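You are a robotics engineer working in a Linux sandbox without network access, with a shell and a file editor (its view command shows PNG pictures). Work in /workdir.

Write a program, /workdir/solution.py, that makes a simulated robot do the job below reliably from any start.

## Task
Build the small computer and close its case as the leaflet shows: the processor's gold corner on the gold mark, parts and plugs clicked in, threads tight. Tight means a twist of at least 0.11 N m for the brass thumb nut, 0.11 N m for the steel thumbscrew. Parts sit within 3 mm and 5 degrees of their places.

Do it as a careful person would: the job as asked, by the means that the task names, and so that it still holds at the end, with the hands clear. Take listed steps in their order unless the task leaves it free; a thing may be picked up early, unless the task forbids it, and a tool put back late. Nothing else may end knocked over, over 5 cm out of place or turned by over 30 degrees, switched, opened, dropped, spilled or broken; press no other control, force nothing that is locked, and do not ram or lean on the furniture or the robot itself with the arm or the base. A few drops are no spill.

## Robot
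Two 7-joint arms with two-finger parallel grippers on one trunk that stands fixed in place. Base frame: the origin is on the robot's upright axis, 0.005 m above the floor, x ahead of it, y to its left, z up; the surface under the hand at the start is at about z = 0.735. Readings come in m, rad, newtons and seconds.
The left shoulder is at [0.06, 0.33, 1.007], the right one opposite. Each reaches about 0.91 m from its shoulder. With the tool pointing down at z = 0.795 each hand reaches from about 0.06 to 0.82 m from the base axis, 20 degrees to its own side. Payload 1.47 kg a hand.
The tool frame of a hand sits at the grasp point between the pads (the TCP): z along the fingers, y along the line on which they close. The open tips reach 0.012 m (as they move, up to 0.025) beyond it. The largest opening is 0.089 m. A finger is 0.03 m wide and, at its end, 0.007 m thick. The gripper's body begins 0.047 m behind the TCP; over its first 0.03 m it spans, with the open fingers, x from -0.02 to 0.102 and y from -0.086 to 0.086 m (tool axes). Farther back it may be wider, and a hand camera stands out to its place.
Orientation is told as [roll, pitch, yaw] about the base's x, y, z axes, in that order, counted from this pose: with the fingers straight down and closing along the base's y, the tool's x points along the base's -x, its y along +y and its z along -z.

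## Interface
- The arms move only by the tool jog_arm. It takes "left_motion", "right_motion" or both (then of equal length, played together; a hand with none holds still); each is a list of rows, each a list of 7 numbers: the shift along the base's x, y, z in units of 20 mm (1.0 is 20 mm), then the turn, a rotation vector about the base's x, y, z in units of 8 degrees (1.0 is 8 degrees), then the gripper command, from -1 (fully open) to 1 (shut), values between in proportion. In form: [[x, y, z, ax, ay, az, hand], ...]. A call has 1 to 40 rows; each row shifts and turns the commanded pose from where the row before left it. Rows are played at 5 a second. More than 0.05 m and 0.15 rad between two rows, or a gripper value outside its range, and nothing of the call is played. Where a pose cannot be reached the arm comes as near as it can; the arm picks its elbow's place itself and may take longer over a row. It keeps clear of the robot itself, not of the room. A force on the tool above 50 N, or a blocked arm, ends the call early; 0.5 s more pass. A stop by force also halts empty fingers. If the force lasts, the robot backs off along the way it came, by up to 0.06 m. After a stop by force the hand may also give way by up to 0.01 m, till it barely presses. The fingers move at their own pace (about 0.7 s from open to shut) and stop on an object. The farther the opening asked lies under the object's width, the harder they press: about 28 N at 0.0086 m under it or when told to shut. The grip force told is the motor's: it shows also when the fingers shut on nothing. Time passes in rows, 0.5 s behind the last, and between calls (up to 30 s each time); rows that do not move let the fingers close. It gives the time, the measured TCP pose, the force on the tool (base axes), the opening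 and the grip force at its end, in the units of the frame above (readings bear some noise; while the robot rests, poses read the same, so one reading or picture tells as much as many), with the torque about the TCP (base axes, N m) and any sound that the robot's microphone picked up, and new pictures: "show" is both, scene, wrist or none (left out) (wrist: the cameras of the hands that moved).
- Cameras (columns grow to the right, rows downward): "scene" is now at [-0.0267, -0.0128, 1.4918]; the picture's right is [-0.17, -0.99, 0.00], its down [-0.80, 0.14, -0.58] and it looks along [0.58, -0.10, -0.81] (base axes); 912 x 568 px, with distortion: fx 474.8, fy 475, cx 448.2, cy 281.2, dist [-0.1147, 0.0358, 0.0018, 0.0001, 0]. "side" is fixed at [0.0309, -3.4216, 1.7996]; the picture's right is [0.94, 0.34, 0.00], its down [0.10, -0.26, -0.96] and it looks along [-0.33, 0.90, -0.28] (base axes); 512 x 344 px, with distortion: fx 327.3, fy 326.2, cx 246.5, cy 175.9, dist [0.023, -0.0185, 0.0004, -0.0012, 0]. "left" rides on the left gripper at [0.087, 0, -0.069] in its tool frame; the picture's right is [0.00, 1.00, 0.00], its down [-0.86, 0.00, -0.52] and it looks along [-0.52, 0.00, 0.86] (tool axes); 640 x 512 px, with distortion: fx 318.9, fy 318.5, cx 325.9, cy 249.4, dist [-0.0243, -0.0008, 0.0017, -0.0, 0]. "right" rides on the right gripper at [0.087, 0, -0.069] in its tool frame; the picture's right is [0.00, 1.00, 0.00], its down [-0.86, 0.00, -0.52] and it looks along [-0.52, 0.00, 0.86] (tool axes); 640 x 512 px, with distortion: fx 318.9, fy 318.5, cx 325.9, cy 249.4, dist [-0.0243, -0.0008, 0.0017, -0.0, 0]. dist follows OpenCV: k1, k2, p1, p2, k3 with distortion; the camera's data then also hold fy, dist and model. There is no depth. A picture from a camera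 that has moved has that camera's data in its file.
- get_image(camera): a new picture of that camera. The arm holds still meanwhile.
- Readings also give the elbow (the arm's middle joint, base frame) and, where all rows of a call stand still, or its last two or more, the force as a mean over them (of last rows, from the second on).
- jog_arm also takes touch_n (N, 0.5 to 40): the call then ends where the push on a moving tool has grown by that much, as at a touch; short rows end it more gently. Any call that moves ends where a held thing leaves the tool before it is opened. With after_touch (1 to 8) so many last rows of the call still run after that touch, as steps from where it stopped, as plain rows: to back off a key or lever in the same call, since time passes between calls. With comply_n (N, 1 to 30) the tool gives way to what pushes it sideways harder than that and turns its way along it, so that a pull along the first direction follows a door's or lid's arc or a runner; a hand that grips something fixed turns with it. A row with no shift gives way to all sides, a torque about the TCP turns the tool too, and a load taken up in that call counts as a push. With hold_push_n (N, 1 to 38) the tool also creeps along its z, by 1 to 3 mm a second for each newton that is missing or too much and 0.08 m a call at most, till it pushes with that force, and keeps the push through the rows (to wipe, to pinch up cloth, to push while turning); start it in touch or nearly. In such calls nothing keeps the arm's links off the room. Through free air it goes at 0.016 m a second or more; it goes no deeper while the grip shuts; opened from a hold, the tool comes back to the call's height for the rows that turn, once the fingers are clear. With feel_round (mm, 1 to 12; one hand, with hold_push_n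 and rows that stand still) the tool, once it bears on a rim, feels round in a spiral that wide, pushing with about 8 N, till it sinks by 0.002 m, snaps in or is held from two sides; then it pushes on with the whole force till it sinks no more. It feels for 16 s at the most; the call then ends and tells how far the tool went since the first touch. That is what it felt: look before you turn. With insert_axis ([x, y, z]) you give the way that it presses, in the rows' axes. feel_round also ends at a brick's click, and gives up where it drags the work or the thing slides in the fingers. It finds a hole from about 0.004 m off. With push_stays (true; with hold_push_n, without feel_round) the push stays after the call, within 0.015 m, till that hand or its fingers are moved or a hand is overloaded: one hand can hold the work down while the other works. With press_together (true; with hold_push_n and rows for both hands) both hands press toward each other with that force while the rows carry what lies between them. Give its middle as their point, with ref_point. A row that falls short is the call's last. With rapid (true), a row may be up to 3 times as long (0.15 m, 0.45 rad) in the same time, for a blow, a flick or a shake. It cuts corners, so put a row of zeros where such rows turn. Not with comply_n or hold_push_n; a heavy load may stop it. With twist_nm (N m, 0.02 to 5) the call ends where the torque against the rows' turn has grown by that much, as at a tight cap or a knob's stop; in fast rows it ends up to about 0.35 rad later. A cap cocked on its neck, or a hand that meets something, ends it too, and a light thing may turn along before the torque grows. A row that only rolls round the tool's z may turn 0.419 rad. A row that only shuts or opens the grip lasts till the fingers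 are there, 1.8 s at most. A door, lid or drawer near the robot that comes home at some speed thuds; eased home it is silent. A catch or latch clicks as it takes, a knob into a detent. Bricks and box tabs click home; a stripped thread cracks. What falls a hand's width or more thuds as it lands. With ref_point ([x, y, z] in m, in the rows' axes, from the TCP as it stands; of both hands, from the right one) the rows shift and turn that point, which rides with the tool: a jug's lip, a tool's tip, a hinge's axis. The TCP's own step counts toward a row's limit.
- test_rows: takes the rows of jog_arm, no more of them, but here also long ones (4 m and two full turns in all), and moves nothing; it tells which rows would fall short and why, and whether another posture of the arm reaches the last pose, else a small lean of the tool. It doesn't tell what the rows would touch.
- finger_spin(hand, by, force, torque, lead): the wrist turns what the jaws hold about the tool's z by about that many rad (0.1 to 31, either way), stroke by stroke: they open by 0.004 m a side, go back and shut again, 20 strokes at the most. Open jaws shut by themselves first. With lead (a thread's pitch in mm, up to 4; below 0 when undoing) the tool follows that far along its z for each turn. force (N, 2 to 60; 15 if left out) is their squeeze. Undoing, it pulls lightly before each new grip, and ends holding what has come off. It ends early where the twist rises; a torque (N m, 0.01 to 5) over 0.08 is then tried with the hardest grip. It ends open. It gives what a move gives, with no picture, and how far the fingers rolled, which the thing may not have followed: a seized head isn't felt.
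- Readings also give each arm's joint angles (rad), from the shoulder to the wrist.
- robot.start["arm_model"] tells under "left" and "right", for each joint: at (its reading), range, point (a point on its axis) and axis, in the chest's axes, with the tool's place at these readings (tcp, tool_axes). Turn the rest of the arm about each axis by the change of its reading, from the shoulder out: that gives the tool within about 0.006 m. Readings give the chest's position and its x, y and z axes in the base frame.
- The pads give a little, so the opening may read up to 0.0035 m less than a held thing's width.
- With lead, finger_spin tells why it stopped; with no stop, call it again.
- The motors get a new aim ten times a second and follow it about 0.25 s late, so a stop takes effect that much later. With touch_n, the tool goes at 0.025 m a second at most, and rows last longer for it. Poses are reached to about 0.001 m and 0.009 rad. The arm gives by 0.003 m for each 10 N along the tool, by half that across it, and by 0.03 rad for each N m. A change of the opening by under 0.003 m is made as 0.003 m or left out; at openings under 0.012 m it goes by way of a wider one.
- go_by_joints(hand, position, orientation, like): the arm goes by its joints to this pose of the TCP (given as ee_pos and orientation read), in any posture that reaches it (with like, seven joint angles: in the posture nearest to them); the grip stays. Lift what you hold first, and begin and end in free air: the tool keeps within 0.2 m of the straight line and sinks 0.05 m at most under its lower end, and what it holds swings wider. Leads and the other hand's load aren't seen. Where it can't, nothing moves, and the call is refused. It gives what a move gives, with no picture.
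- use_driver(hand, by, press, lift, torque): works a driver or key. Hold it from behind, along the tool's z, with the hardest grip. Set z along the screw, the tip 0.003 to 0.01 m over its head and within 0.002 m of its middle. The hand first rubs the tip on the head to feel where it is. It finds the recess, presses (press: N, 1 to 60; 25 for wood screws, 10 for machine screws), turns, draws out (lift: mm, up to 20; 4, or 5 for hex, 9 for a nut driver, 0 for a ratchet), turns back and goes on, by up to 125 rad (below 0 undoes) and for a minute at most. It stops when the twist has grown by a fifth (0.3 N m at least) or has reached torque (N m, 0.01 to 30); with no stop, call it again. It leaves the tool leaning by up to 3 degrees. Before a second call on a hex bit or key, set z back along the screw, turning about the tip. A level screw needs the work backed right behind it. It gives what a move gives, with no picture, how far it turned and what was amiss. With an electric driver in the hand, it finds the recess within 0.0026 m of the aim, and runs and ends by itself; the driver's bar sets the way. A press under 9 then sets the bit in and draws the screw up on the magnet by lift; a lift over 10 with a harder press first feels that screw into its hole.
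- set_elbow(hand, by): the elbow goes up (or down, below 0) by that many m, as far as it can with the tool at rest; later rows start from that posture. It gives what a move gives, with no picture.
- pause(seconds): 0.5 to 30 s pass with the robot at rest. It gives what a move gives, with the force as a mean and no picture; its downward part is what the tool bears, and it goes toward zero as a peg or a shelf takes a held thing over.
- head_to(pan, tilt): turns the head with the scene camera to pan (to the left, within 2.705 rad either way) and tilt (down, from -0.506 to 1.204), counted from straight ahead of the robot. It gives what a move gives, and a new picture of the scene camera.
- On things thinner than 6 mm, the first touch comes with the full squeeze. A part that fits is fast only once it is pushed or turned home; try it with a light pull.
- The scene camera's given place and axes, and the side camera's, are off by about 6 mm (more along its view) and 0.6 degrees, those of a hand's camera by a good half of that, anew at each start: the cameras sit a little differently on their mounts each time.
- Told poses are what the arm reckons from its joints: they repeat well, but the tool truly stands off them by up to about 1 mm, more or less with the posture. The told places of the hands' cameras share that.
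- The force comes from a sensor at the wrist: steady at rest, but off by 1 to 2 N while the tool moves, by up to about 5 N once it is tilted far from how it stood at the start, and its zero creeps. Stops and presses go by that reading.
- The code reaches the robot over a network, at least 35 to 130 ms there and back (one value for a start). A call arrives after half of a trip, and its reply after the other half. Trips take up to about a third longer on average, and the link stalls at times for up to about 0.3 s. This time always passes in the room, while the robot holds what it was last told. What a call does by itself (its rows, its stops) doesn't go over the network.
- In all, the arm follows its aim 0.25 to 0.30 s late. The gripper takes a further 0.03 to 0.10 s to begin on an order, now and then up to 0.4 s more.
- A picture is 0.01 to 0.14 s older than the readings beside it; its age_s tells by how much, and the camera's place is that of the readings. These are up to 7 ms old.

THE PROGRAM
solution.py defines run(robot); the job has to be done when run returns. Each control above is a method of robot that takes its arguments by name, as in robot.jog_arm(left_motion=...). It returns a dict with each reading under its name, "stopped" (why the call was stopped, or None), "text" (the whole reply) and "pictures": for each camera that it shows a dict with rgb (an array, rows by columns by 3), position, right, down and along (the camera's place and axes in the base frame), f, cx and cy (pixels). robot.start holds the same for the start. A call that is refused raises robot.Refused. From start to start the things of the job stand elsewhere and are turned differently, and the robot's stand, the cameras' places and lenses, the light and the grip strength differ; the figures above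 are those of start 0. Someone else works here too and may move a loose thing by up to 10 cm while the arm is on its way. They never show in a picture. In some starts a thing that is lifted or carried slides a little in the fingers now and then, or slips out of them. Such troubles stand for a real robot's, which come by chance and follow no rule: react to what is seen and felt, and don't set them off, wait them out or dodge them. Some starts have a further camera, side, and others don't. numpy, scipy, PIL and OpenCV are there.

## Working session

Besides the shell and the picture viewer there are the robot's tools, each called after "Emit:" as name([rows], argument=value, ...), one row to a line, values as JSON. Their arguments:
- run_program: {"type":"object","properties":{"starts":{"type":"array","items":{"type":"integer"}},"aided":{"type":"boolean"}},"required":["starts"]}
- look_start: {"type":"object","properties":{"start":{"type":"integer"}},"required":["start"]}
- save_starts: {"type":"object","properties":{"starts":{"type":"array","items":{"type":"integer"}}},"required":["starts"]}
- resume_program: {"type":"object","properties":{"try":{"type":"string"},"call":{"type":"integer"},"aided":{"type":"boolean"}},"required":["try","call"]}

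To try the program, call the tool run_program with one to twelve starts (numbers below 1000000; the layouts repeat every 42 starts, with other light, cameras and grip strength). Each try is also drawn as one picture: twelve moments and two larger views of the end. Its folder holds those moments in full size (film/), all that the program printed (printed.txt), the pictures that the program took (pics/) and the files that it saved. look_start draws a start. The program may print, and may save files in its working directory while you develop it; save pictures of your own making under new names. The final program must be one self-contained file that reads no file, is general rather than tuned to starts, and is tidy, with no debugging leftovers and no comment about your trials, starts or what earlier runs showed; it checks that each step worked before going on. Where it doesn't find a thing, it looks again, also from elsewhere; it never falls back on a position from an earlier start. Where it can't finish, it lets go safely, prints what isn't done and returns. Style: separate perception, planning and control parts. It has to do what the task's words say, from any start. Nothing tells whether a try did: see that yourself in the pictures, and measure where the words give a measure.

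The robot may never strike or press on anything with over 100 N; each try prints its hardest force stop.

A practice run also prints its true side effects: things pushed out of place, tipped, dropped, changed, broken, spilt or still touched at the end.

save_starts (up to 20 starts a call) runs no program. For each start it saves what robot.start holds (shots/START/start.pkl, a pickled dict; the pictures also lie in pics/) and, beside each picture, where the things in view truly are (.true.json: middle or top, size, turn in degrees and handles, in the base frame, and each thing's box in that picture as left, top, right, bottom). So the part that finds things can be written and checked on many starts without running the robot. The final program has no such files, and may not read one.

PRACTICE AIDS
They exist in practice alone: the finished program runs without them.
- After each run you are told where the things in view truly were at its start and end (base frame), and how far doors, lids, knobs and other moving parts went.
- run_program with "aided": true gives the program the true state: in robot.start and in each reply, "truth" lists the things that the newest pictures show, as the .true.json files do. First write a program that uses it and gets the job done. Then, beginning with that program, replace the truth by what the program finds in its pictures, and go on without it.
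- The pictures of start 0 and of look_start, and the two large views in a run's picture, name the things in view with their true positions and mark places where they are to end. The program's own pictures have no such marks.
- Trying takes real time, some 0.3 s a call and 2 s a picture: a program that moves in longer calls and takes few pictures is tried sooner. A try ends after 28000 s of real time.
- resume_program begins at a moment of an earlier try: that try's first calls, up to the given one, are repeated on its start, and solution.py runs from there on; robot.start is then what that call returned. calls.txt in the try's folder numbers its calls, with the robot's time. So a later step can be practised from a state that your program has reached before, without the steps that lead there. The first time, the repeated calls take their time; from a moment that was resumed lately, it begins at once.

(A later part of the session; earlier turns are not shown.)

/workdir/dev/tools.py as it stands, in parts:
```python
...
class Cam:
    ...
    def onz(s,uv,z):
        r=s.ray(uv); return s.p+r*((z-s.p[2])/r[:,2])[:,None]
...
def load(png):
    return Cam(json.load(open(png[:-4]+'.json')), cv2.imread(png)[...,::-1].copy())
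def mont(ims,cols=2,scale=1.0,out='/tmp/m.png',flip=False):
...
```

```bash
cd /workdir; ls -la --time-style=full-iso runs; cut -c1-700 runs/*4_start0/printed.txt | grep -v -E "^(left_|right_|chest|head)"
```

```text
total 28
drwxr-xr-x 7 agent agent 4096 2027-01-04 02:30:33.555219826 +0000 .
drwxr-xr-x 7 agent agent 4096 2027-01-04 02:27:44.939214613 +0000 ..
drwxr-xr-x 3 agent agent 4096 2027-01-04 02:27:20.189152808 +0000 002_start8
drwxr-xr-x 4 agent agent 4096 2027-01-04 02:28:54.247216755 +0000 003_start0
drwxr-xr-x 4 agent agent 4096 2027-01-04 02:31:38.967221848 +0000 004_start0
drwxr-xr-x 4 agent agent 4096 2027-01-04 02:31:36.783221781 +0000 004_start1
drwxr-xr-x 4 agent agent 4096 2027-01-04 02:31:34.927221724 +0000 004_start2
/workdir/runs/004_start0 ['.link', 'solution.py', 'printed.txt', 'pics'] 2 3.13.15 (main, Aug  5 2026, 12:25:43) [GCC 15.3.0]
zero 0.51s t= 0.9 [0.3548 0.1661 1.0901] [0. 0. 0.] [ 1.134 -0.545 -0.457  2.131 -0.23   1.511 -2.391] 0.0888 [0.0, 0.0, 0.1] None []
zero 0.47s t= 1.7 [0.3548 0.1661 1.0901] [0. 0. 0.] [ 1.134 -0.545 -0.457  2.131 -0.23   1.511 -2.391] 0.0888 [-0.1, 0.1, 0.1] None []
zero 0.48s t= 2.6 [0.3548 0.1661 1.0901] [0. 0. 0.] [ 1.134 -0.545 -0.457  2.131 -0.23   1.511 -2.391] 0.0888 [-0.1, 0.0, 0.0] None []
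big 0.71s t= 3.8 [0.4348 0.2068 1.05  ] [0.    0.002 0.002] [ 1.115 -0.379 -0.668  2.089 -0.236  1.363 -2.609] 0.0888 [-0.2, -0.1, 0.2] None []
zero 0.50s t= 4.6 [0.4346 0.2065 1.0501] [0.    0.    0.002] [ 1.115 -0.38  -0.667  2.091 -0.237  1.361 -2.608] 0.0888 [0.0, 0.0, 0.2] None []
zero 0.61s t= 5.7 [0.4346 0.2065 1.0501] [0.    0.    0.002] [ 1.115 -0.38  -0.668  2.091 -0.237  1.361 -2.608] 0.0888 [0.0, 0.1, 0.0] None []
zero 0.97s t= 6.5 [0.4346 0.2065 1.0501] [0.    0.    0.002] [ 1.115 -0.38  -0.668  2.091 -0.237  1.361 -2.608] 0.0888 [0.1, 0.0, 0.1] None []
+.2mm 0.51s t= 7.3 [0.4346 0.2065 1.0501] [0.    0.    0.002] [ 1.115 -0.38  -0.668  2.091 -0.237  1.361 -2.608] 0.0888 [0.0, -0.1, 0.1] None []
+.2mm 0.56s t= 8.2 [0.4358 0.2063 1.05  ] [0.    0.    0.002] [ 1.115 -0.377 -0.67   2.087 -0.236  1.361 -2.609] 0.0888 [0.1, -0.1, 0.0] None []
+.2mm 0.54s t= 9.1 [0.4357 0.2062 1.05  ] [0.    0.    0.002] [ 1.115 -0.377 -0.67   2.087 -0.236  1.361 -2.609] 0.0888 [0.0, 0.0, 0.0] None []
+.2mm 0.55s t= 9.9 [0.4357 0.2063 1.05  ] [0.    0.    0.002] [ 1.115 -0.377 -0.67   2.087 -0.236  1.361 -2.609] 0.0888 [0.0, 0.0, 0.1] None []
+.2mm 2.77s t= 10.8 [0.4357 0.2062 1.05  ] [0.    0.    0.002] [ 1.115 -0.377 -0.67   2.087 -0.236  1.361 -2.609] 0.0888 [0.0, 0.0, 0.0] None []
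-.2mm 0.88s t= 11.6 [0.4357 0.2062 1.05  ] [0.    0.    0.002] [ 1.115 -0.377 -0.67   2.087 -0.236  1.361 -2.609] 0.0888 [0.1, 0.0, 0.0] None []
-.2mm 0.52s t= 12.4 [0.4357 0.2063 1.05  ] [0.    0.    0.002] [ 1.115 -0.377 -0.67   2.087 -0.236  1.361 -2.609] 0.0888 [0.0, 0.0, 0.0] None []
-.2mm 0.51s t= 13.3 [0.4357 0.2062 1.05  ] [0.    0.    0.002] [ 1.115 -0.377 -0.67   2.087 -0.236  1.361 -2.609] 0.0888 [-0.1, 0.0, -0.1] None []
-.2mm 0.53s t= 14.1 [0.4357 0.2063 1.05  ] [0.    0.    0.002] [ 1.115 -0.377 -0.67   2.087 -0.236  1.361 -2.609] 0.0888 [0.0, 0.1, -0.1] None []
-.2mm 0.53s t= 15.0 [0.4346 0.2066 1.0503] [0.    0.    0.002] [ 1.114 -0.382 -0.667  2.091 -0.237  1.361 -2.608] 0.0888 [0.0, 0.0, 0.2] None []
g1 0.89s t= 16.4 [0.4346 0.2066 1.0503] [0.    0.    0.002] [ 1.114 -0.382 -0.667  2.091 -0.237  1.361 -2.608] 0.0 [-0.1, -0.1, 0.2] None []
g0.8 1.08s t= 17.5 [0.4346 0.2066 1.0503] [0.    0.    0.002] [ 1.114 -0.382 -0.667  2.091 -0.237  1.361 -2.608] 0.01 [0.1, -0.1, 0.0] None []
g0.5 0.67s t= 18.5 [0.4346 0.2066 1.0502] [0.    0.    0.002] [ 1.114 -0.382 -0.667  2.091 -0.237  1.361 -2.608] 0.022 [0.0, -0.1, 0.1] None []
g0 0.80s t= 19.8 [0.4346 0.2066 1.0502] [0.    0.    0.002] [ 1.114 -0.382 -0.667  2.091 -0.237  1.361 -2.608] 0.0449 [-0.1, 0.1, 0.2] None []
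g-0.5 0.68s t= 20.8 [0.4346 0.2066 1.0502] [0.    0.    0.002] [ 1.114 -0.382 -0.667  2.091 -0.237  1.361 -2.608] 0.0668 [0.0, 0.0, 0.2] None []
g-1 0.81s t= 22.1 [0.4346 0.2066 1.0502] [0.    0.    0.002] [ 1.114 -0.382 -0.667  2.091 -0.237  1.361 -2.608] 0.0888 [-0.2, 0.1, 0.0] None []
pause 11.83s t= 42.7 [0.4346 0.2066 1.0502] [0.    0.    0.002] [ 1.114 -0.382 -0.667  2.091 -0.237  1.361 -2.608] 0.0888 [0.1, 0.1, 0.2] None []
0.6464309692382812 {'stopped': None, 'text': 'left hand would fall short: row 2 (row 2: joint 7 at its end (1 is at the shoulder); short by 0.002 m and 0.349 rad; another posture of the arm reaches the last pose)', 'left hand would fall short': 'row 2 (row 2: joint 7 at its end (1 is at the shoulder); short by 0.002 m and 0.349 rad; another posture of the arm reaches the last pose)', 'truth': [{'name': 'black case hood', 'centre': [0.526, -0.434, 0.811], 'size': [0.346, 0.236, 0.152], 'yaw': 178.0, 'tilt': 0, 'foot_top_z': [0.735, 0.887]}, {'name': 'square processor', 'centre': [0.415, 0.077, 0.753], 'size': [0.04, 0.04, 0.005], 'yaw': -104.0, 'tilt': 0, 'foot_top_z': [0.751, 0.756]}, {'name
0.18573546409606934 {'stopped': None, 'text': 'every row is in reach', 'every row is in reach': '', 'truth': [{'name': 'black case hood', 'centre': [0.526, -0.434, 0.811], 'size': [0.346, 0.236, 0.152], 'yaw': 178.0, 'tilt': 0, 'foot_top_z': [0.735, 0.887]}, {'name': 'square processor', 'centre': [0.415, 0.077, 0.753], 'size': [0.04, 0.04, 0.005], 'yaw': -104.0, 'tilt': 0, 'foot_top_z': [0.751, 0.756]}, {'name': 'low fan cooler', 'centre': [0.462, 0.261, 0.755], 'size': [0.058, 0.106, 0.04], 'yaw': -102.0, 'tilt': 0, 'foot_top_z': [0.735, 0.775]}, {'name': 'blue memory module', 'centre': [0.751, 0.386, 0.757], 'size': [0.007, 0.133, 0.034], 'yaw': -113.0, 'tilt':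 2, 'foot_top_z': [0.74, 0.77
pic 0.6333746910095215
roll 1.26s t= 45.1 [0.4349 0.2065 1.0506] [ 0.    -0.003  2.84 ] [ 0.649 -0.298 -0.286  2.093 -0.084  1.339  0.093] 0.0888 [-0.1, 0.0, 0.2] None []
mv 1.78s t= 48.1 [0.6994 0.3284 1.0003] [ 0.    -0.003  2.834] [ 0.274  0.67  -0.468  1.059  0.283  1.473 -0.44 ] 0.0888 [0.0, 0.1, -0.2] None []
mv 2.32s t= 50.9 [0.3    0.3306 0.9999] [0.    0.    2.835] [ 0.41  -0.902 -0.297  2.618 -0.236  1.408 -0.045] 0.0888 [-0.2, 0.2, 0.0] None []
mv 1.66s t= 53.4 [0.4938 0.5415 1.0015] [-0.002 -0.004  2.834] [ 0.489  0.042 -0.955  1.913  0.031  1.206 -0.784] 0.0888 [-0.6, -1.1, 0.6] stopped in row 8 (left hand): the force on the tool passed its limit at 54 N (the readings are from after the stop); the commanded pose is now the measured one []
mv 3.19s t= 57.2 [0.5    0.1007 0.999 ] [ 0.003 -0.005  2.836] [ 0.815  0.077 -0.347  1.862  0.031  1.211  0.152] 0.0888 [-0.1, 0.2, -0.2] None []
mv 1.47s t= 59.6 [0.6998 0.33   0.9986] [ 0.003 -0.005  2.836] [ 0.29   0.682 -0.506  1.052  0.312  1.482 -0.452] 0.0888 [0.1, 0.4, -0.4] None []
gbj 2.86s t= 63.7 [0.5006 0.2003 1.0502] [ 0.    -0.003 -0.998] [ 0.113 -0.072  0.166  1.881  0.014  1.328  2.417] 0.0888 [0.0, 0.0, 0.1] None []
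time: 63.7
stops so far: 1, the hardest at 54 N
gbj 4.33s t= 70.3 [0.5001 0.2002 1.0502] [ 0.    -0.004  0.002] [ 1.091 -0.105 -0.764  1.885 -0.075  1.33  -2.793] 0.0888 [0.1, 0.2, 0.1] None []
up 1.29s t= 72.0 [0.5    0.2003 1.0601] [ 0.    -0.004  0.002] [ 1.089 -0.105 -0.761  1.857 -0.073  1.358 -2.793] 0.0888 [0.0, 0.2, 0.0] None []
up 1.00s t= 73.6 [0.5    0.2002 1.0702] [ 0.    -0.004  0.002] [ 1.087 -0.103 -0.757  1.827 -0.072  1.386 -2.794] 0.0888 [-0.1, 0.0, 0.0] None []
up 0.98s t= 75.3 [0.5005 0.2002 1.0803] [ 0.    -0.005  0.002] [ 1.086 -0.099 -0.756  1.796 -0.07   1.414 -2.796] 0.0888 [-0.2, 0.5, -0.3] None []
elbow 1.00s t= 76.9 [0.5006 0.2002 1.0797] [ 0.    -0.004  0.002] [ 1.969 -0.621 -1.262  1.759 -0.59   1.59  -2.382] 0.0888 [0.0, 0.5, -0.5] None []
up 1.46s t= 78.6 [0.5004 0.2003 1.0904] [ 0.    -0.004  0.002] [ 1.976 -0.609 -1.26   1.728 -0.578  1.613 -2.391] 0.0888 [-0.1, 0.3, 0.0] None []
up 1.00s t= 80.2 [0.5002 0.2    1.1005] [ 0.    -0.004  0.002] [ 1.984 -0.597 -1.258  1.695 -0.569  1.637 -2.4  ] 0.0888 [0.1, 0.2, 0.2] None []
up 1.00s t= 81.9 [0.5002 0.2004 1.1104] [ 0.    -0.004  0.002] [ 1.993 -0.586 -1.26   1.663 -0.56   1.66  -2.407] 0.0888 [-0.1, 0.2, 0.2] None []
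2pics 1.8831913471221924 dict_keys(['right', 'left'])
```

```bash
mkdir -p /workdir/src; cd /workdir
cat > src/a_geometry.py <<'E'
import itertools
from dataclasses import dataclass, field

import cv2
import numpy as np
from scipy import ndimage
from scipy.spatial.transform import Rotation

MM = 1e-3
DEG = np.pi / 180
X, Y, Z = np.eye(3)


# ======================================================================================
# Geometry: poses are 4 x 4 matrices, lengths are in metres
# ======================================================================================

def unit(v):
    return v / np.maximum(np.linalg.norm(v, axis=-1, keepdims=True), 1e-12)


def wrap(angle):
    return (angle + np.pi) % (2 * np.pi) - np.pi


def pose(rotation=None, position=(0, 0, 0)):
    T = np.eye(4)
    if rotation is not None:
        T[:3, :3] = rotation
    T[:3, 3] = position
    return T


def shift(x=0.0, y=0.0, z=0.0):
    return pose(position=(x, y, z))


def shift_mm(x=0.0, y=0.0, z=0.0):
    return shift(x * MM, y * MM, z * MM)


def turn(rotvec):
    return pose(cv2.Rodrigues(np.asarray(rotvec, float))[0])


def inverse(T):
    return pose(T[:3, :3].T, -T[:3, :3].T @ T[:3, 3])


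def apply(T, points):
    return np.asarray(points) @ T[:3, :3].T + T[:3, 3]


def rotvec_of(T):
    return Rotation.from_matrix(T[:3, :3]).as_rotvec()


def yaw_of(T):
    return np.arctan2(T[1, 0], T[0, 0])


def flat_pose(x, y, z, yaw):
    return shift(x, y, z) @ turn(Z * yaw)


def gap(A, B):
    """Distance and angle between two poses."""
    return np.linalg.norm(A[:3, 3] - B[:3, 3]), np.linalg.norm(rotvec_of(inverse(A) @ B))


def axis_rotations(axis, angles):
    """One rotation matrix about the axis for each angle."""
    K = np.cross(np.eye(3), axis)
    angles = np.asarray(angles)[..., None, None]
    return np.eye(3) + np.sin(angles) * K + (1 - np.cos(angles)) * (K @ K)


def angle_about(axis, a, b):
    """The angle about the axis that turns a toward b."""
    return np.arctan2(np.cross(a, b) @ axis, np.sum(a * b, -1) - (a @ axis) * (b @ axis))
E
cat > src/k_kinematics.py <<'E'
class Kinematics:
    """Closed-form kinematics of one arm, built from the model that the robot tells."""

    def __init__(self, model, chest):
        self.at = np.array(model["at"])
        self.low, self.high = np.array(model["range"]).T
        self.points = apply(chest, model["point"])
        self.axes = unit(np.array(model["axis"]) @ chest[:3, :3].T)
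        tool_axes = Rotation.from_matrix(np.array(model["tool_axes"]).T).as_matrix()
        self.tool = chest @ pose(tool_axes, model["tcp"])
        self.shoulder = self.points[0]

    def forward(self, joints):
        """Tool poses and the places of the joints, for an array of postures."""
        angles = np.atleast_2d(joints) - self.at
        R, t, places = np.tile(np.eye(3), (len(angles), 1, 1)), np.zeros((len(angles), 3)), []
        for axis, point, angle in zip(self.axes, self.points, angles.T):
            places.append(R @ point + t)
            R = R @ axis_rotations(axis, angle)
            t = places[-1] - R @ point
        T = np.tile(np.eye(4), (len(angles), 1, 1))
        T[:, :3, :3], T[:, :3, 3] = R, t
        return T @ self.tool, np.stack(places, 1)

    @staticmethod
    def _two_turns(first, second, v, w, branch):
        """Angles a, b with rot(first, a) rot(second, b) v = w for square axes (NaN if none)."""
        along_first, along_second = w @ first, v @ second
        with np.errstate(invalid="ignore"):
            across = branch * np.sqrt(np.sum(v * v, -1) - along_first ** 2 - along_second ** 2 + 1e-9)
        middle = np.outer(along_first, first) + np.outer(along_second, second) \
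            + np.outer(across, np.cross(first, second))
        return angle_about(first, middle, w), angle_about(second, v, middle)

    def postures(self, T, count=150):
        """All postures within the joints' ranges that reach T, sampled along the last joint."""
        S, E, W, F = self.points[[0, 3, 4, 6]]
        a = self.axes
        t7 = np.tile(np.linspace(self.low[6], self.high[6], count) - self.at[6], 4)
        wrist_branch, shoulder_branch = np.repeat([[1, 1, -1, -1], [1, -1, 1, -1]], count, axis=1)
        G = T @ inverse(self.tool)
        R6 = G[:3, :3] @ axis_rotations(a[6], -t7)
        reach = S - apply(G, F) - R6 @ (W - F)
        upper, fore = np.linalg.norm(S - E), np.linalg.norm(W - E)
        bend = angle_about(a[3], S - E, W - E)
        with np.errstate(invalid="ignore"):
            t4 = np.sign(bend) * np.arccos((upper ** 2 + fore ** 2 - np.sum(reach ** 2, 1)) / (2 * upper * fore)) - bend
        t5, t6 = self._two_turns(a[4], a[5], np.einsum("nji,nj->ni", R6, reach),
                                 axis_rotations(a[3], -t4) @ (S - E) + E - W, wrist_branch)
        R3 = R6 @ axis_rotations(a[5], -t6) @ axis_rotations(a[4], -t5) @ axis_rotations(a[3], -t4)
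        t1, t2 = self._two_turns(a[0], a[1], np.tile(a[2], (len(t7), 1)), R3 @ a[2], shoulder_branch)
        t3 = angle_about(a[2], a[1], axis_rotations(a[1], -t2) @ axis_rotations(a[0], -t1) @ R3 @ a[1])
        middle = (self.low + self.high) / 2
        joints = middle + wrap(np.stack([t1, t2, t3, t4, t5, t6, t7], 1) + self.at - middle)
        return joints[self.margin(joints) > 0]

    def margin(self, joints):
        """How far each posture is from the nearest end of a joint's range."""
        return np.minimum(joints - self.low, self.high - joints).min(-1)

    def swivel(self, places):
        """How far the elbow is swung from straight up, about the line from shoulder to wrist."""
        line = unit(places[:, 4] - self.shoulder)
        side = unit(np.cross(Z, line))
        elbow = places[:, 3] - self.shoulder
        return np.arctan2(np.sum(elbow * side, 1), np.sum(elbow * np.cross(line, side), 1))
E
cat > /tmp/t.py <<'E'
exec(open('/workdir/src/a_geometry.py').read()); exec(open('/workdir/src/k_kinematics.py').read())
import pickle,time
np.set_printoptions(precision=3,suppress=True,linewidth=150)
d=pickle.load(open('/workdir/shots/0/start.pkl','rb'))
chest=pose(np.array(d['chest axes']).T,d['chest position'])
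for s in ('left','right'):
    k=Kinematics(d['arm_model'][s],chest)
    for yaw,pitch in ((0,0),(-0.3,0.54),(1.5,0.8),(3,0)):
        T=shift(0.55,0.1,0.85)@turn(Z*yaw)@turn(Y*pitch)@pose(np.diag([-1.,1,-1]))
        t=time.time(); q=k.postures(T); F,P=k.forward(q); sw=k.swivel(P); t=time.time()-t
        i=np.argmin(abs(sw)+0.05*abs(q[:,2])+0.05*abs(q[:,4]))
        print(s,len(q),np.abs(F-T).max(),'%.4f'%t,q[i],sw[i])
print(k.forward([1.155, -0.34, -0.66, 2.154, -0.216, 1.267, -2.553])[0][0])
k=Kinematics(d['arm_model']['left'],chest); print(k.forward([ 0.274,0.67,-0.468,1.059,0.283,1.473,-0.44 ])[0][0,:3,3],'vs 0.6994 0.3284 1.0003')
import sys; sys.path.insert(0,'/workdir/dev')
from tools import load
c=load('/workdir/runs/003_start0/pics/020_right.png')
uv=np.array([(162,567),(708,568),(350,392)]); uv=np.array([639,511])-((uv+.5)/1.5-.5); print(c.onz(uv,0.75))
E
python3 /tmp/t.py
```

```text
left 117 6.675198088923473e-05 0.0022 [ 0.389  0.371  0.054  1.91  -0.026  0.862 -2.685] 0.020173131941425764
left 77 7.037406725587947e-05 0.0017 [ 0.372  0.857  0.068  1.106  0.016  1.716 -3.013] 0.05214615490749324
left 172 6.127411160203322e-05 0.0018 [ 0.134  0.392  0.052  2.022  1.036  0.948 -2.193] 0.02010411925535961
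left 115 6.675869030188519e-05 0.0017 [ 0.409  0.371  0.032  1.91  -0.015  0.862  0.307] 0.011947002353748754
right 76 8.517189833923133e-05 0.0018 [ 0.751  0.743 -0.045  1.312  0.034  1.088 -2.439] 0.030855659821933317Traceback (most recent call last):
  File "/tmp/t.py", line 11, in <module>
    i=np.argmin(abs(sw)+0.05*abs(q[:,2])+0.05*abs(q[:,4]))
    return _wrapfunc(a, 'argmin', axis=axis, out=out, **kwds)
    return bound(*args, **kwds)
ValueError: attempt to get argmin of an empty sequence
```

```bash
cd /workdir; sed -i "s/for s in ('left','right'):/for s in ('left',):/" /tmp/t.py; python3 /tmp/t.py | tail -4
```

```text
[0.7   0.329 1.001] vs 0.6994 0.3284 1.0003
[[ 0.4806  0.1346  0.75  ]
 [ 0.3981 -0.1993  0.75  ]
 [ 0.5595 -0.0081  0.75  ]]
```

```bash
cd /workdir; cat > dev/collect1.py <<'E'
import pickle
DOWN=pose(np.diag([-1.,1,-1]))
MOUNT=pose(np.array([[0,1,0],[-0.856,0,-0.517],[-0.517,0,0.856]]).T,[0.087,0,-0.069])
LOG=open('log.txt','w')
def log(*a): print(*a,file=LOG,flush=True)
np.set_printoptions(precision=4,suppress=True,linewidth=170)
class Arm:
    def __init__(s,robot,side):
        s.r=robot; s.side=side; s.g=-1; d=robot.start; s.upd(d); s.cmd=s.T.copy()
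        s.k=Kinematics(d['arm_model'][side],pose(np.array(d['chest axes']).T,d['chest position'])); s.n=0
    def upd(s,d):
        s.d=d; s.T=pose(Rotation.from_euler('xyz',d[s.side+'_orientation']).as_matrix(),d[s.side+'_ee_pos'])@DOWN; s.q=np.array(d[s.side+'_joint angles'])
        if d['stopped'] or any('reach' in k for k in d): log('STOP',d['stopped'],[d[k] for k in d if 'reach' in k]); s.cmd=s.T.copy()
    def jog(s,rows,**k):
        d=s.r.jog_arm(**{s.side+'_motion':[[float(x) for x in r] for r in rows]},**k); s.upd(d); return d
    def move(s,T,step=0.045,**k):
        dp=T[:3,3]-s.cmd[:3,3]; rv=rotvec_of(T@inverse(s.cmd)); s.cmd=T.copy()
        n=int(max(1,np.ceil(np.linalg.norm(dp)/step),np.ceil(np.linalg.norm(rv)/0.14)))
        return s.jog([[*(dp/n/0.02),*(np.degrees(rv)/n/8),s.g]]*n+[[0]*6+[s.g]],**k)
    def best(s,T):
        q=s.k.postures(T)
        if not len(q): return None,9
        F,P=s.k.forward(q); sw=s.k.swivel(P)
        c=sw**2+0.03*np.abs(q[:,2])**2+0.03*np.abs(q[:,4])**2+5*np.maximum(0,0.2-s.k.margin(q))+3*np.maximum(0,0.8-q[:,3])+10*np.maximum(0,P[:,3:,1].max(1)-0.48)
        i=np.argmin(c); return q[i],c[i]
    def go(s,T):
        q,c=s.best(T); s.cmd=T.copy()
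        s.upd(s.r.go_by_joints(hand=s.side,position=T[:3,3].tolist(),orientation=Rotation.from_matrix((T@DOWN)[:3,:3]).as_euler('xyz').tolist(),like=q.tolist()))
        log('go',s.d['time'],q,s.q,gap(T,s.T))
    def grip(s,g): s.g=g; s.jog([[0]*6+[g]])
    def pic(s,tag):
        p=s.r.get_image(camera=s.side)['pictures'][s.side]
        p=dict(p,tool=s.T,width=s.d[s.side+'_width'],q=s.q,side=s.side,tag=tag)
        pickle.dump(p,open(f'v_{s.side}_{s.n:03d}_{tag}.pkl','wb')); s.n+=1
PTS=np.array([[x,y,z] for x,y0,z in [(0.015,0.05,0.012),(-0.015,0.05,0.012),(0.02,0.086,-0.047),(-0.02,0.086,-0.047),(0.102,0.025,-0.047),(0.06,0.025,-0.047),(-0.04,0.05,-0.05),(-0.045,0.045,-0.15),(0.11,0.045,-0.1),(0,0.07,-0.02)] for y in (y0,-y0)])
def run(robot):
    A={s:Arm(robot,s) for s in ('left','right')}
    tr={}
    for t in robot.start['truth']: tr.setdefault(t['name'],[]).append(t)
    pickle.dump(robot.start['truth'],open('truth.pkl','wb'))
    z0=tr['black case hood'][0]['foot_top_z'][0]; yaw=(tr['square processor'][0]['yaw']+90)*DEG
    C=flat_pose(*tr['black power plug'][0]['centre'][:2],z0,yaw)@shift(-0.0574,0.1444)
    def clear(T):
        P=apply(T,PTS); L=apply(inverse(C),P)
        if L[:,2].min()<0.045: return False
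        if np.any((abs(L[:,0]-0.11)<0.035)&(abs(L[:,1])<0.2)&(L[:,2]<0.145)): return False
        if np.any((abs(L[:,0])<0.14)&(abs(L[:,1])<0.2)&(L[:,2]<0.085)): return False
        for n,l in tr.items():
            for t in l:
                Q=apply(inverse(flat_pose(*t['centre'],t['yaw']*DEG)),P)
                if np.any(np.all(abs(Q)<np.array(t['size'])/2+0.025,1)): return False
        if (P[:,:2]@C[:2,1]).max()>0.66 or (P[:,:2]@C[:2,0]).max()>0.82: return False
        return True
    def view(side,tag,target,az,tilt,dist):
        a=A[side]; opts=[]
        for extra in (0,0.02,0.04,0.06,0.09):
          for roll in (0,np.pi,np.pi/2,-np.pi/2):
            cam=shift(*target)@turn(Z*(yaw+az*DEG))@turn(Y*tilt*DEG)@shift(0,0,dist+extra)@turn(Z*roll)@pose(np.array([[0,-1.,0],[-1,0,0],[0,0,-1]]).T)@turn(X*-8*DEG)
            T=cam@inverse(MOUNT); T[:3,:3]=Rotation.from_matrix(T[:3,:3]).as_matrix()
            if not clear(T): continue
            up=max(0,z0+0.2-apply(T,PTS)[:,2].min()); H=shift(0,0,up)@T
            c=max(a.best(T)[1],a.best(H)[1])
            if c<0.8: opts.append((c+extra*15+(1+T[2,2])+(0.5 if tilt==0 and roll else 0),len(opts),T,H))
        if not opts: log('skip',side,tag,az,tilt); return
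        _,_,T,H=min(opts)
        try: a.go(H)
        except robot.Refused as e: log('refused',e); a.cmd=a.T.copy(); return
        a.move(T); a.pic(tag)
        if gap(T,H)[0]>0.002: a.move(H)
    L,R=A['left'],A['right']
    R.go(shift(0.4,-0.45,1.15)@turn(Z*np.pi)@DOWN)
    cen=lambda n:np.mean([t['centre'] for t in tr[n]],0)
    for az,tilt in [(0,0),(90,0),(180,0),(270,0),(180,35),(90,35),(135,50),(225,40),(0,20),(180,55)]: view('left','board',apply(C,[0,0.06,0.015]),az,tilt,0.18)
    for az,tilt in [(0,0),(180,40),(120,50)]: view('left','rear',apply(C,[0.09,0.1,0.05]),az,tilt,0.16)
    for tag,p,d in [('cpu',(cen('square processor')+cen('clock cell'))/2,0.15),('cooler',cen('low fan cooler'),0.16),('fan',cen('white case fan'),0.15),('sink',cen('orange heat sink'),0.15),('cards',cen('green network card'),0.18),('ram',cen('blue memory module'),0.16),('ssd',cen('solid-state disk'),0.2)]:
        for az,tilt in [(0,0),(180,50),(270,50),(90,50),(0,40)]: view('left',tag,p,az,tilt,d)
    L.go(shift(0.45,0.3,1.1)@turn(Z*np.pi)@DOWN)
    for az,tilt in [(0,0),(90,0),(180,0),(270,0),(180,35),(270,35),(225,50),(90,35),(0,20),(180,55)]: view('right','board',apply(C,[0,-0.03,0.015]),az,tilt,0.18)
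    for az,tilt in [(0,0),(180,45),(270,40),(90,45),(130,55)]: view('right','psu',apply(C,[0.03,-0.12,0.045]),az,tilt,0.15)
    for az,tilt in [(0,0),(180,45),(270,35),(90,45)]: view('right','bay',apply(C,[-0.11,-0.11,0.03]),az,tilt,0.16)
    for az,tilt in [(0,0),(180,45),(270,45),(90,45),(0,30)]: view('right','hood',cen('black case hood')+Z*0.04,az,tilt,0.3)
    for az,tilt in [(90,50),(270,50)]: view('right','handle',cen('black case hood')+Z*0.06,az,tilt,0.17)
    R.go(shift(0.45,-0.08,1.1)@turn(X*60*DEG)@turn(Z*np.pi/2)@DOWN)
    for y in (np.pi,np.pi/2):
        L.go(shift(0.45,0.08,1.05)@turn(Z*y)@DOWN)
        for g in (-1,0,1):
            L.grip(g); R.pic('hand')
            if y==np.pi: L.pic('fingers')
    for g in (0,1): R.grip(g); R.pic('fingers')
E
cat src/a_geometry.py src/k_kinematics.py dev/collect1.py > solution.py
```

```text
(no output)
```

Emit:
run_program(starts=[0], aided=true)

```text
start 0: the program ran to its end; ended at 437 s after 277 calls; force stops 0; side effects: none; picture: runs/005_start0/film.png
truly, at the start (base frame, m): black case hood middle [0.526, -0.434, 0.811], turned 178.0 degrees; square processor middle [0.415, 0.077, 0.753], turned -104.0 degrees; low fan cooler middle [0.462, 0.261, 0.755], turned -102.0 degrees; blue memory module middle [0.751, 0.386, 0.757], turned -113.0 degrees; blue memory module middle [0.737, 0.351, 0.757], turned -113.0 degrees; green network card middle [0.719, 0.306, 0.778], turned -113.0 degrees; red sound card middle [0.702, 0.263, 0.778], turned -113.0 degrees; solid-state disk middle [0.552, 0.373, 0.79], turned -108.0 degrees; solid-state disk middle [0.514, 0.386, 0.79], turned -108.0 degrees; solid-state disk middle [0.476, 0.398, 0.79], turned -108.0 degrees; clock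 cell middle [0.401, 0.022, 0.749], turned -104.0 degrees; brass thumb nut middle [0.733, 0.145, 0.742], turned -134.0 degrees; brass thumb nut middle [0.366, 0.149, 0.742], turned -28.0 degrees; orange heat sink middle [0.612, 0.466, 0.745], turned -45.0 degrees; white case fan middle [0.555, 0.182, 0.747], turned 76.0 degrees; black power plug middle [0.572, -0.214, 0.786], turned 76.0 degrees
truly, at the end (base frame, m): black case hood middle [0.526, -0.434, 0.811], turned 178.0 degrees; square processor middle [0.415, 0.077, 0.753], turned -104.0 degrees; low fan cooler middle [0.462, 0.261, 0.755], turned -102.0 degrees; blue memory module middle [0.751, 0.386, 0.757], turned -113.0 degrees; blue memory module middle [0.737, 0.351, 0.757], turned -113.0 degrees; green network card middle [0.719, 0.306, 0.778], turned -113.0 degrees; red sound card middle [0.702, 0.263, 0.778], turned -113.0 degrees; solid-state disk middle [0.552, 0.373, 0.79], turned -108.0 degrees; solid-state disk middle [0.514, 0.386, 0.79], turned -108.0 degrees; solid-state disk middle [0.476, 0.398, 0.79], turned -108.0 degrees; clock cell middle [0.401, 0.022, 0.749], turned -104.0 degrees; brass thumb nut middle [0.733, 0.145, 0.742], turned -134.0 degrees; brass thumb nut middle [0.366, 0.149, 0.742], turned -28.0 degrees; orange heat sink middle [0.612, 0.466, 0.745], turned -45.0 degrees; white case fan middle [0.555, 0.182, 0.747], turned 76.0 degrees; black power plug middle [0.572, -0.214, 0.786], turned 76.0 degrees
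```

```bash
cd /workdir; d=$(ls -d runs/* | tail -1); grep -v "^go" $d/log.txt | cut -c1-250; grep "^go" $d/log.txt | head -5; ls $d/*.pkl | xargs -n1 basename | tr '\n' ' '
```

```text
skip left sink 180 50
skip left sink 270 50
skip left sink 90 50
skip left sink 0 40
skip left cards 90 50
skip left cards 0 40
skip left ram 90 50
skip left ram 0 40
skip left ssd 90 50
go 3.3 [-0.3733 -0.3568  0.0258  1.8701  0.009   1.6282 -0.3485] [-0.356 -0.358  0.012  1.871  0.005  1.627 -0.346] (np.float64(0.0006403124237433184), np.float64(0.0020410612540043447))
go 7.6 [ 0.8663  0.0763 -0.2208  2.1319 -0.2562  0.5765  0.5945] [ 0.852  0.079 -0.206  2.131 -0.262  0.578  0.599] (np.float64(0.0008240144397974292), np.float64(0.0037605551129983117))
go 13.2 [ 0.7777  0.787   0.0339  0.9535 -0.3638  1.6218  2.1524] [ 0.787  0.784  0.016  0.96  -0.351  1.614  2.154] (np.float64(0.0007438050103213517), np.float64(0.005176789918047206))
go 17.1 [ 0.7777  0.787   0.0339  0.9535 -0.3638  1.6218  2.1524] [ 0.796  0.784 -0.003  0.96  -0.339  1.613  2.145] (np.float64(0.0002461950438984927), np.float64(0.004111717767814644))
go 25.3 [ 0.3659  0.3754 -0.0113  1.6439  0.4538  1.1184 -1.6604] [ 0.318  0.374  0.047  1.649  0.433  1.108 -1.644] (np.float64(0.00026193255972767413), np.float64(0.003777374594386386))
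truth.pkl v_left_000_board.pkl v_left_001_board.pkl v_left_002_board.pkl v_left_003_board.pkl v_left_004_board.pkl v_left_005_board.pkl v_left_006_board.pkl v_left_007_board.pkl v_left_008_board.pkl v_left_009_board.pkl v_left_010_rear.pkl v_left_011_rear.pkl v_left_012_rear.pkl v_left_013_cpu.pkl v_left_014_cpu.pkl v_left_015_cpu.pkl v_left_016_cpu.pkl v_left_017_cpu.pkl v_left_018_cooler.pkl v_left_019_cooler.pkl v_left_020_cooler.pkl v_left_021_cooler.pkl v_left_022_cooler.pkl v_left_023_fan.pkl v_left_024_fan.pkl v_left_025_fan.pkl v_left_026_fan.pkl v_left_027_fan.pkl v_left_028_sink.pkl v_left_029_cards.pkl v_left_030_cards.pkl v_left_031_cards.pkl v_left_032_ram.pkl v_left_033_ram.pkl v_left_034_ram.pkl v_left_035_ssd.pkl v_left_036_ssd.pkl v_left_037_ssd.pkl v_left_038_ssd.pkl v_left_039_fingers.pkl v_left_040_fingers.pkl v_left_041_fingers.pkl v_right_000_board.pkl v_right_001_board.pkl v_right_002_board.pkl v_right_003_board.pkl v_right_004_board.pkl v_right_005_board.pkl v_right_006_board.pkl v_right_007_board.pkl v_right_008_board.pkl v_right_009_board.pkl v_right_010_psu.pkl v_right_011_psu.pkl v_right_012_psu.pkl v_right_013_psu.pkl v_right_014_psu.pkl v_right_015_bay.pkl v_right_016_bay.pkl v_right_017_bay.pkl v_right_018_bay.pkl v_right_019_hood.pkl v_right_020_hood.pkl v_right_021_hood.pkl v_right_022_hood.pkl v_right_023_hood.pkl v_right_024_handle.pkl v_right_025_handle.pkl v_right_026_hand.pkl v_right_027_hand.pkl v_right_028_hand.pkl v_right_029_hand.pkl v_right_030_hand.pkl v_right_031_hand.pkl v_right_032_fingers.pkl v_right_033_fingers.pkl 
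```

```bash
cd /workdir; cat > dev/ba.py <<'E'
exec(open('/workdir/src/a_geometry.py').read())
import pickle,glob,sys,os
import scipy.sparse as sp, scipy.sparse.linalg as spl
np.set_printoptions(precision=4,suppress=True,linewidth=170)
run=sys.argv[1]
V=[]
for f in sorted(glob.glob(run+'/v_*.pkl')):
    v=pickle.load(open(f,'rb')); v['name']=os.path.basename(f)[2:-4]
    if v['tag'] in('fingers','hand'): continue
    v['T']=pose(Rotation.from_matrix(np.array([v['right'],v['down'],v['along']]).T).as_matrix(),v['position']); v['c']=int(v['side']=='right'); V.append(v)
for c in (0,1):
    M=[inverse(v['tool'])@v['T'] for v in V if v['c']==c]
    print('told mount',np.mean([m[:3,3] for m in M],0)*1e3,np.std([m[:3,3] for m in M],0)*1e3,np.std([rotvec_of(inverse(M[0])@m) for m in M],0), np.mean([m[:3,2] for m in M],0))
I0=np.array([V[0]['f'],V[0]['fy'],V[0]['cx'],V[0]['cy'],*V[0]['dist'][:4]])
K=np.array([[I0[0],0,I0[2]],[0,I0[1],I0[3]],[0,0,1]])
mask=np.full((512,640),255,np.uint8)
cv2.fillPoly(mask,[np.array([(0,440),(50,405),(160,292),(210,292),(230,350),(200,465),(455,465),(428,350),(450,292),(500,292),(600,400),(640,430),(640,512),(0,512)])],0)
sift=cv2.SIFT_create(1500,contrastThreshold=0.02,enable_precise_upscale=True)
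for v in V:
    g=cv2.cvtColor(v['rgb'],cv2.COLOR_RGB2GRAY); kp,de=sift.detectAndCompute(g,mask)
    v['uv']=np.array([k.pt for k in kp]); v['de']=unit(np.sqrt(de)).astype(np.float32); ok=np.array([k.size for k in kp])<7; v['uv']=v['uv'][ok]; v['de']=v['de'][ok]
    n=cv2.undistortPoints(v['uv'].reshape(-1,1,2),K,I0[4:]).reshape(-1,2); v['ray']=unit(np.c_[n,np.ones(len(n))]@v['T'][:3,:3].T)
par={}
def find(a):
    while par.setdefault(a,a)!=a: a=par[a]
    return a
for i,a in enumerate(V):
    for j,b in enumerate(V[:i]):
        bl=b['T'][:3,3]-a['T'][:3,3]
        if np.linalg.norm(bl)<0.01: continue
        S=a['de']@b['de'].T; e=np.abs(unit(np.cross(a['ray'],bl))@b['ray'].T); S[e>0.04]=0
        m=S.argmax(1); s=S.max(1); back=S.argmax(0); S[np.arange(len(m)),m]=0; s2=S.max(1)
        ok=(s>0.93)&((1-s)<0.4*(1-s2))&(back[m]==np.arange(len(m)))
        if ok.sum()<12: continue
        for k in np.where(ok)[0]: par[find((i,k))]=find((j,m[k]))
tr={}
for a in list(par): tr.setdefault(find(a),[]).append(a)
obs=[];P=[]
for t in tr.values():
    if len(t)<3 or len(set(i for i,k in t))<len(t): continue
    o=np.array([V[i]['T'][:3,3] for i,k in t]); r=np.array([V[i]['ray'][k] for i,k in t])
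    A=np.eye(3)-r[:,:,None]*r[:,None,:]; p=np.linalg.solve(A.sum(0),np.einsum('nij,nj->i',A,o))
    if not 0.72<p[2]<1.0 or np.linalg.norm(unit(p-o)-r,axis=1).max()>0.05: continue
    for i,k in t: obs.append((i,len(P),*V[i]['uv'][k]))
    P.append(p)
obs=np.array(obs); P=np.array(P); vi=obs[:,0].astype(int); pi=obs[:,1].astype(int); uv=obs[:,2:]; ci=np.array([v['c'] for v in V])[vi]
print(len(P),'points',len(obs),'obs',np.bincount(vi))
def d6(x): return pose(turn(x[3:])[:3,:3],x[:3])
def poses(D,H): return np.array([v['tool']@d6(D[i])@inverse(v['tool'])@v['T']@d6(H[v['c']]) for i,v in enumerate(V)])
def res(D,H,I,P):
    T=poses(D,H)[vi]; q=np.einsum('nji,nj->ni',T[:,:3,:3],P[pi]-T[:,:3,3]); x,y=q[:,0]/q[:,2],q[:,1]/q[:,2]; r2=x*x+y*y; k=(I0+I)[ci].T
    s=1+k[4]*r2+k[5]*r2*r2
    return np.c_[k[0]*(x*s+2*k[6]*x*y+k[7]*(r2+2*x*x))+k[2],k[1]*(y*s+k[6]*(r2+2*y*y)+2*k[7]*x*y)+k[3]]-uv
n=len(V)
for free in (1,0):
    S=[np.zeros((n,6)),np.zeros((2,6)),np.zeros((2,8)),P.copy()]; idx=[vi,ci,ci,pi]
    sig=np.r_[np.tile([5e-4]*3+[1e-3]*3,n),np.tile([4e-3]*3+[0.01]*3,2),np.tile(np.array([5,5,5,5,.03,.01,.002,.002])*(1 if free else 1e-5),2),np.full(P.size,10.)]
    for it in range(25):
        r=res(*S); e=np.linalg.norm(r,axis=1); c=max(0.4,8*0.7**it); w=1/np.sqrt(1+(e/c)**2)/0.3
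        rows=[];cols=[];vals=[];off=0
        for b in range(4):
            for k in range(S[b].shape[1]):
                S2=[s.copy() for s in S]; S2[b][:,k]+=1e-6; J=(res(*S2)-r)/1e-6*w[:,None]
                rows.append(np.arange(J.size)); cols.append(np.repeat(off+idx[b]*S[b].shape[1]+k,2)); vals.append(J.ravel())
            off+=S[b].size
        J=sp.csr_matrix((np.concatenate(vals),(np.concatenate(rows),np.concatenate(cols))),shape=(r.size,off))
        x=np.concatenate([s.ravel() for s in S[:3]]+[np.zeros(P.size)])
        dx=spl.spsolve((J.T@J+sp.diags(1/sig**2)).tocsc(),-J.T@(r*w[:,None]).ravel()-x/sig**2); off=0
        for s in S: s+=dx[off:off+s.size].reshape(s.shape); off+=s.size
    print('free',free,'median',np.median(e),'in1px',(e<1).mean(),'cost',np.log(1+(e/c)**2).sum()); print('H',S[1]*1e3); print('I',S[2]); print('D std',S[0].std(0)*1e3)
    T=poses(S[0],S[1])
    pickle.dump({v['name']:(T[i],I0+S[2][v['c']]) for i,v in enumerate(V)}|{'H':S[1],'P':S[3]},open(run+f'/ba{free}.pkl','wb'))
for i,v in enumerate(V):
    if v['tag']=='board': print(v['name'],v['tool'][:3,:3]@S[0][i,:3]*1e3,v['tool'][:3,:3]@S[0][i,3:]*1e3)
E
time python3 dev/ba.py runs/005_start0
```

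```text
told mount [ 87.2494  -1.3979 -69.2074] [0.2036 0.1952 0.2417] [0.0009 0.0009 0.0007] [-0.5169  0.0002  0.856 ]
told mount [ 85.9874  -0.3912 -67.9202] [0.1392 0.1875 0.1588] [0.0007 0.0008 0.0007] [-0.5171 -0.0004  0.8559]
646 points 2509 obs [100 102  99 113  76  55  27  59  83  90  28  66  35   1  19  12  60  27   1  81   0  47   6  37  83  14  50  11   0   0  77  15   0  70   5   5  70   0   0  86  70  98
  95  34  39  19  45  57  42  45  11  30  43   3  34   8  19   2   7   0   9  28   1  53   7]
free 1 median 0.1644060746997909 in1px 0.904742925468314 cost 1685.6013079885106
H [[-2.4946  0.1229 -6.7515 -1.4278 -3.7624 -1.9656]
 [ 1.2121  1.1529 -5.1367  1.0435  1.5699 -2.6862]]
I [[-0.4583 -0.5567 -0.3373 -0.7953  0.0026 -0.0021 -0.0003  0.    ]
 [-0.5994 -0.6048  0.3474 -0.4633  0.0001  0.0006  0.      0.0007]]
D std [0.2211 0.313  0.186  0.3288 0.2454 0.2973]
free 0 median 0.16758155118822346 in1px 0.903945795137505 cost 1694.4509418976077
H [[-2.3512  0.2247 -6.9374 -3.3423 -3.3646 -2.1167]
 [ 1.2834  1.2375 -5.4533 -0.0226 -0.1243 -2.8315]]
I [[ 0. -0. -0. -0.  0. -0. -0.  0.]
 [-0. -0. -0. -0.  0.  0.  0.  0.]]
D std [0.2264 0.31   0.1889 0.3404 0.261  0.3284]
left_000_board [-0.6208 -0.3462 -0.0206] [-0.7325  0.3595 -0.1258]
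left_001_board [-0.0268 -0.215  -0.0361] [ 0.5446  0.3585 -0.1278]
left_002_board [-0.0371 -0.3615  0.1709] [ 0.3597  0.1435 -0.1612]
left_003_board [-0.2742 -0.3437 -0.1457] [-0.0314 -0.1226 -0.2945]
left_004_board [-0.1839 -0.4811 -0.0457] [ 0.3233 -0.0069 -0.0584]
left_005_board [-0.3881 -0.5914 -0.4092] [-0.3925 -0.0841 -0.2404]
left_006_board [-0.0503  0.0193  0.0281] [-0.3201  0.1758  0.0303]
left_007_board [-0.2382 -0.2799 -0.1235] [ 0.5041 -0.9635 -0.1797]
left_008_board [ 0.048  -0.3899  0.1453] [-0.7132  0.3946  0.0763]
left_009_board [-0.1439 -0.3514 -0.1835] [-0.1476 -0.1661  0.3176]
right_000_board [ 0.3313  0.4523 -0.0665] [ 0.2988 -0.4115 -0.1874]
right_001_board [ 0.0407  0.3452 -0.0077] [0.7098 0.511  0.224 ]
right_002_board [-0.2207  0.1426 -0.1849] [-0.0243  0.0186 -0.3402]
right_003_board [ 0.2247  0.3658 -0.1142] [-0.0444 -0.856   0.1935]
right_004_board [ 0.3965  0.3074 -0.2271] [ 0.1881 -0.7432  0.2292]
right_005_board [ 0.0966 -0.113  -0.001 ] [ 0.5184  0.0293 -0.0959]
right_006_board [ 0.3724  0.2834 -0.0333] [ 0.0681 -0.144   0.097 ]
right_007_board [ 0.0908  0.3535 -0.1279] [ 0.4273 -0.107   0.4467]
right_008_board [ 0.3637  0.7012 -0.0002] [-0.1556  0.0223  0.6715]
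right_009_board [0.1821 0.1109 0.1957] [0.4504 0.008  0.2268]
real	0m27.850s
user	0m35.790s
sys	0m1.283s
```

```bash
cd /workdir
cat > dev/meas.py <<'E'
exec(open('/workdir/src/a_geometry.py').read())
import pickle,glob,sys,os
sys.path.insert(0,'/workdir/dev')
from tools import mont
np.set_printoptions(precision=2,suppress=True,linewidth=170)
RUN='/workdir/runs/005_start0'
BA=pickle.load(open(RUN+'/ba0.pkl','rb'))
class MV:
    def __init__(s,f):
        s.d=v=pickle.load(open(f,'rb')); n=os.path.basename(f)[2:-4]; s.tag=v['tag']; s.rgb=v['rgb']
        h=BA['H'][int(v['side']=='right')]
        s.T=BA[n][0] if n in BA else pose(Rotation.from_matrix(np.array([v['right'],v['down'],v['along']]).T).as_matrix(),v['position'])@pose(turn(h[3:])[:3,:3],h[:3])
        s.K=np.array([[v['f'],0,v['cx']],[0,v['fy'],v['cy']],[0,0,1]]); s.dist=v['dist']; s.name=n[0].upper()+str(int(n.split('_')[1]))
    def proj(s,P):
        q=apply(inverse(s.T),P); x,y=q[...,0]/q[...,2],q[...,1]/q[...,2]; r2=x*x+y*y; k=s.dist; f=1+k[0]*r2+k[1]*r2*r2
        return np.stack([s.K[0,0]*(x*f+2*k[2]*x*y+k[3]*(r2+2*x*x))+s.K[0,2],s.K[1,1]*(y*f+k[2]*(r2+2*y*y)+2*k[3]*x*y)+s.K[1,2]],-1)
VS={}
for f in sorted(glob.glob(RUN+'/v_*.pkl')):
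    v=MV(f); VS[v.name]=v
def gam(im,g): return (255*(im/255.)**g).astype(np.uint8)
def ortho(v,F,plane,ar,br,s=4,g=0.7,tick=10):
    """plane: ('z',h): horizontal=-y, vertical up=x ; ('x',h): horizontal=-y, up=z ; ('y',h): horizontal=x, up=z. ar horizontal range, br vertical range (mm)"""
    v=VS[v] if isinstance(v,str) else v; ax,h=plane
    a=np.arange(ar[0],ar[1],1/s) if ax=='y' else np.arange(ar[1],ar[0],-1/s); b=np.arange(br[1],br[0],-1/s); A,B=np.meshgrid(a,b); H=np.full_like(A,h)
    P={'z':(B,A,H),'x':(H,A,B),'y':(A,H,B)}[ax]; uv=v.proj(apply(F,np.stack(P,-1)*MM)).astype(np.float32)
    im=cv2.remap(gam(v.rgb[...,::-1],g),uv[...,0],uv[...,1],cv2.INTER_CUBIC)
    for t in np.arange(np.ceil(ar[0]/tick)*tick,ar[1],tick):
        i=int(np.argmin(abs(a-t))); cv2.putText(im,'%d'%t,(i-10,im.shape[0]-4),0,0.35,(0,255,255),1)
        for u in np.arange(np.ceil(br[0]/tick)*tick,br[1],tick):
            j=int(np.argmin(abs(b-u))); cv2.drawMarker(im,(i,j),(255,0,255),cv2.MARKER_CROSS,3,1); cv2.putText(im,'%d'%u,(0,j+4),0,0.35,(0,255,255),1)
    cv2.putText(im,'%s %s=%g'%(v.name,ax,h),(30,14),0,0.5,(0,0,255),1)
    return im
E
python3 -c "
exec(open('dev/meas.py').read())
C=flat_pose(0.551,-0.060,0.735,-13.9*DEG)
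P=apply(inverse(C),BA['P'])*1e3; m=(abs(P[:,0])<110)&(P[:,1]>-70)&(P[:,1]<160)
h,e=np.histogram(P[m,2],np.arange(0,30,0.5)); print([(a,int(b)) for a,b in zip(e.tolist(),h) if b>3])
mont([ortho('L0',C,('z',10),(-100,180),(-125,125),5)],1)
"
```

```text
[(14.5, 9), (15.0, 15), (15.5, 32), (16.0, 59), (16.5, 5), (19.0, 4), (19.5, 4), (20.5, 7), (21.0, 11), (21.5, 13), (22.0, 22), (22.5, 23), (23.0, 14), (23.5, 16), (24.0, 15), (24.5, 4), (25.0, 4)]
```

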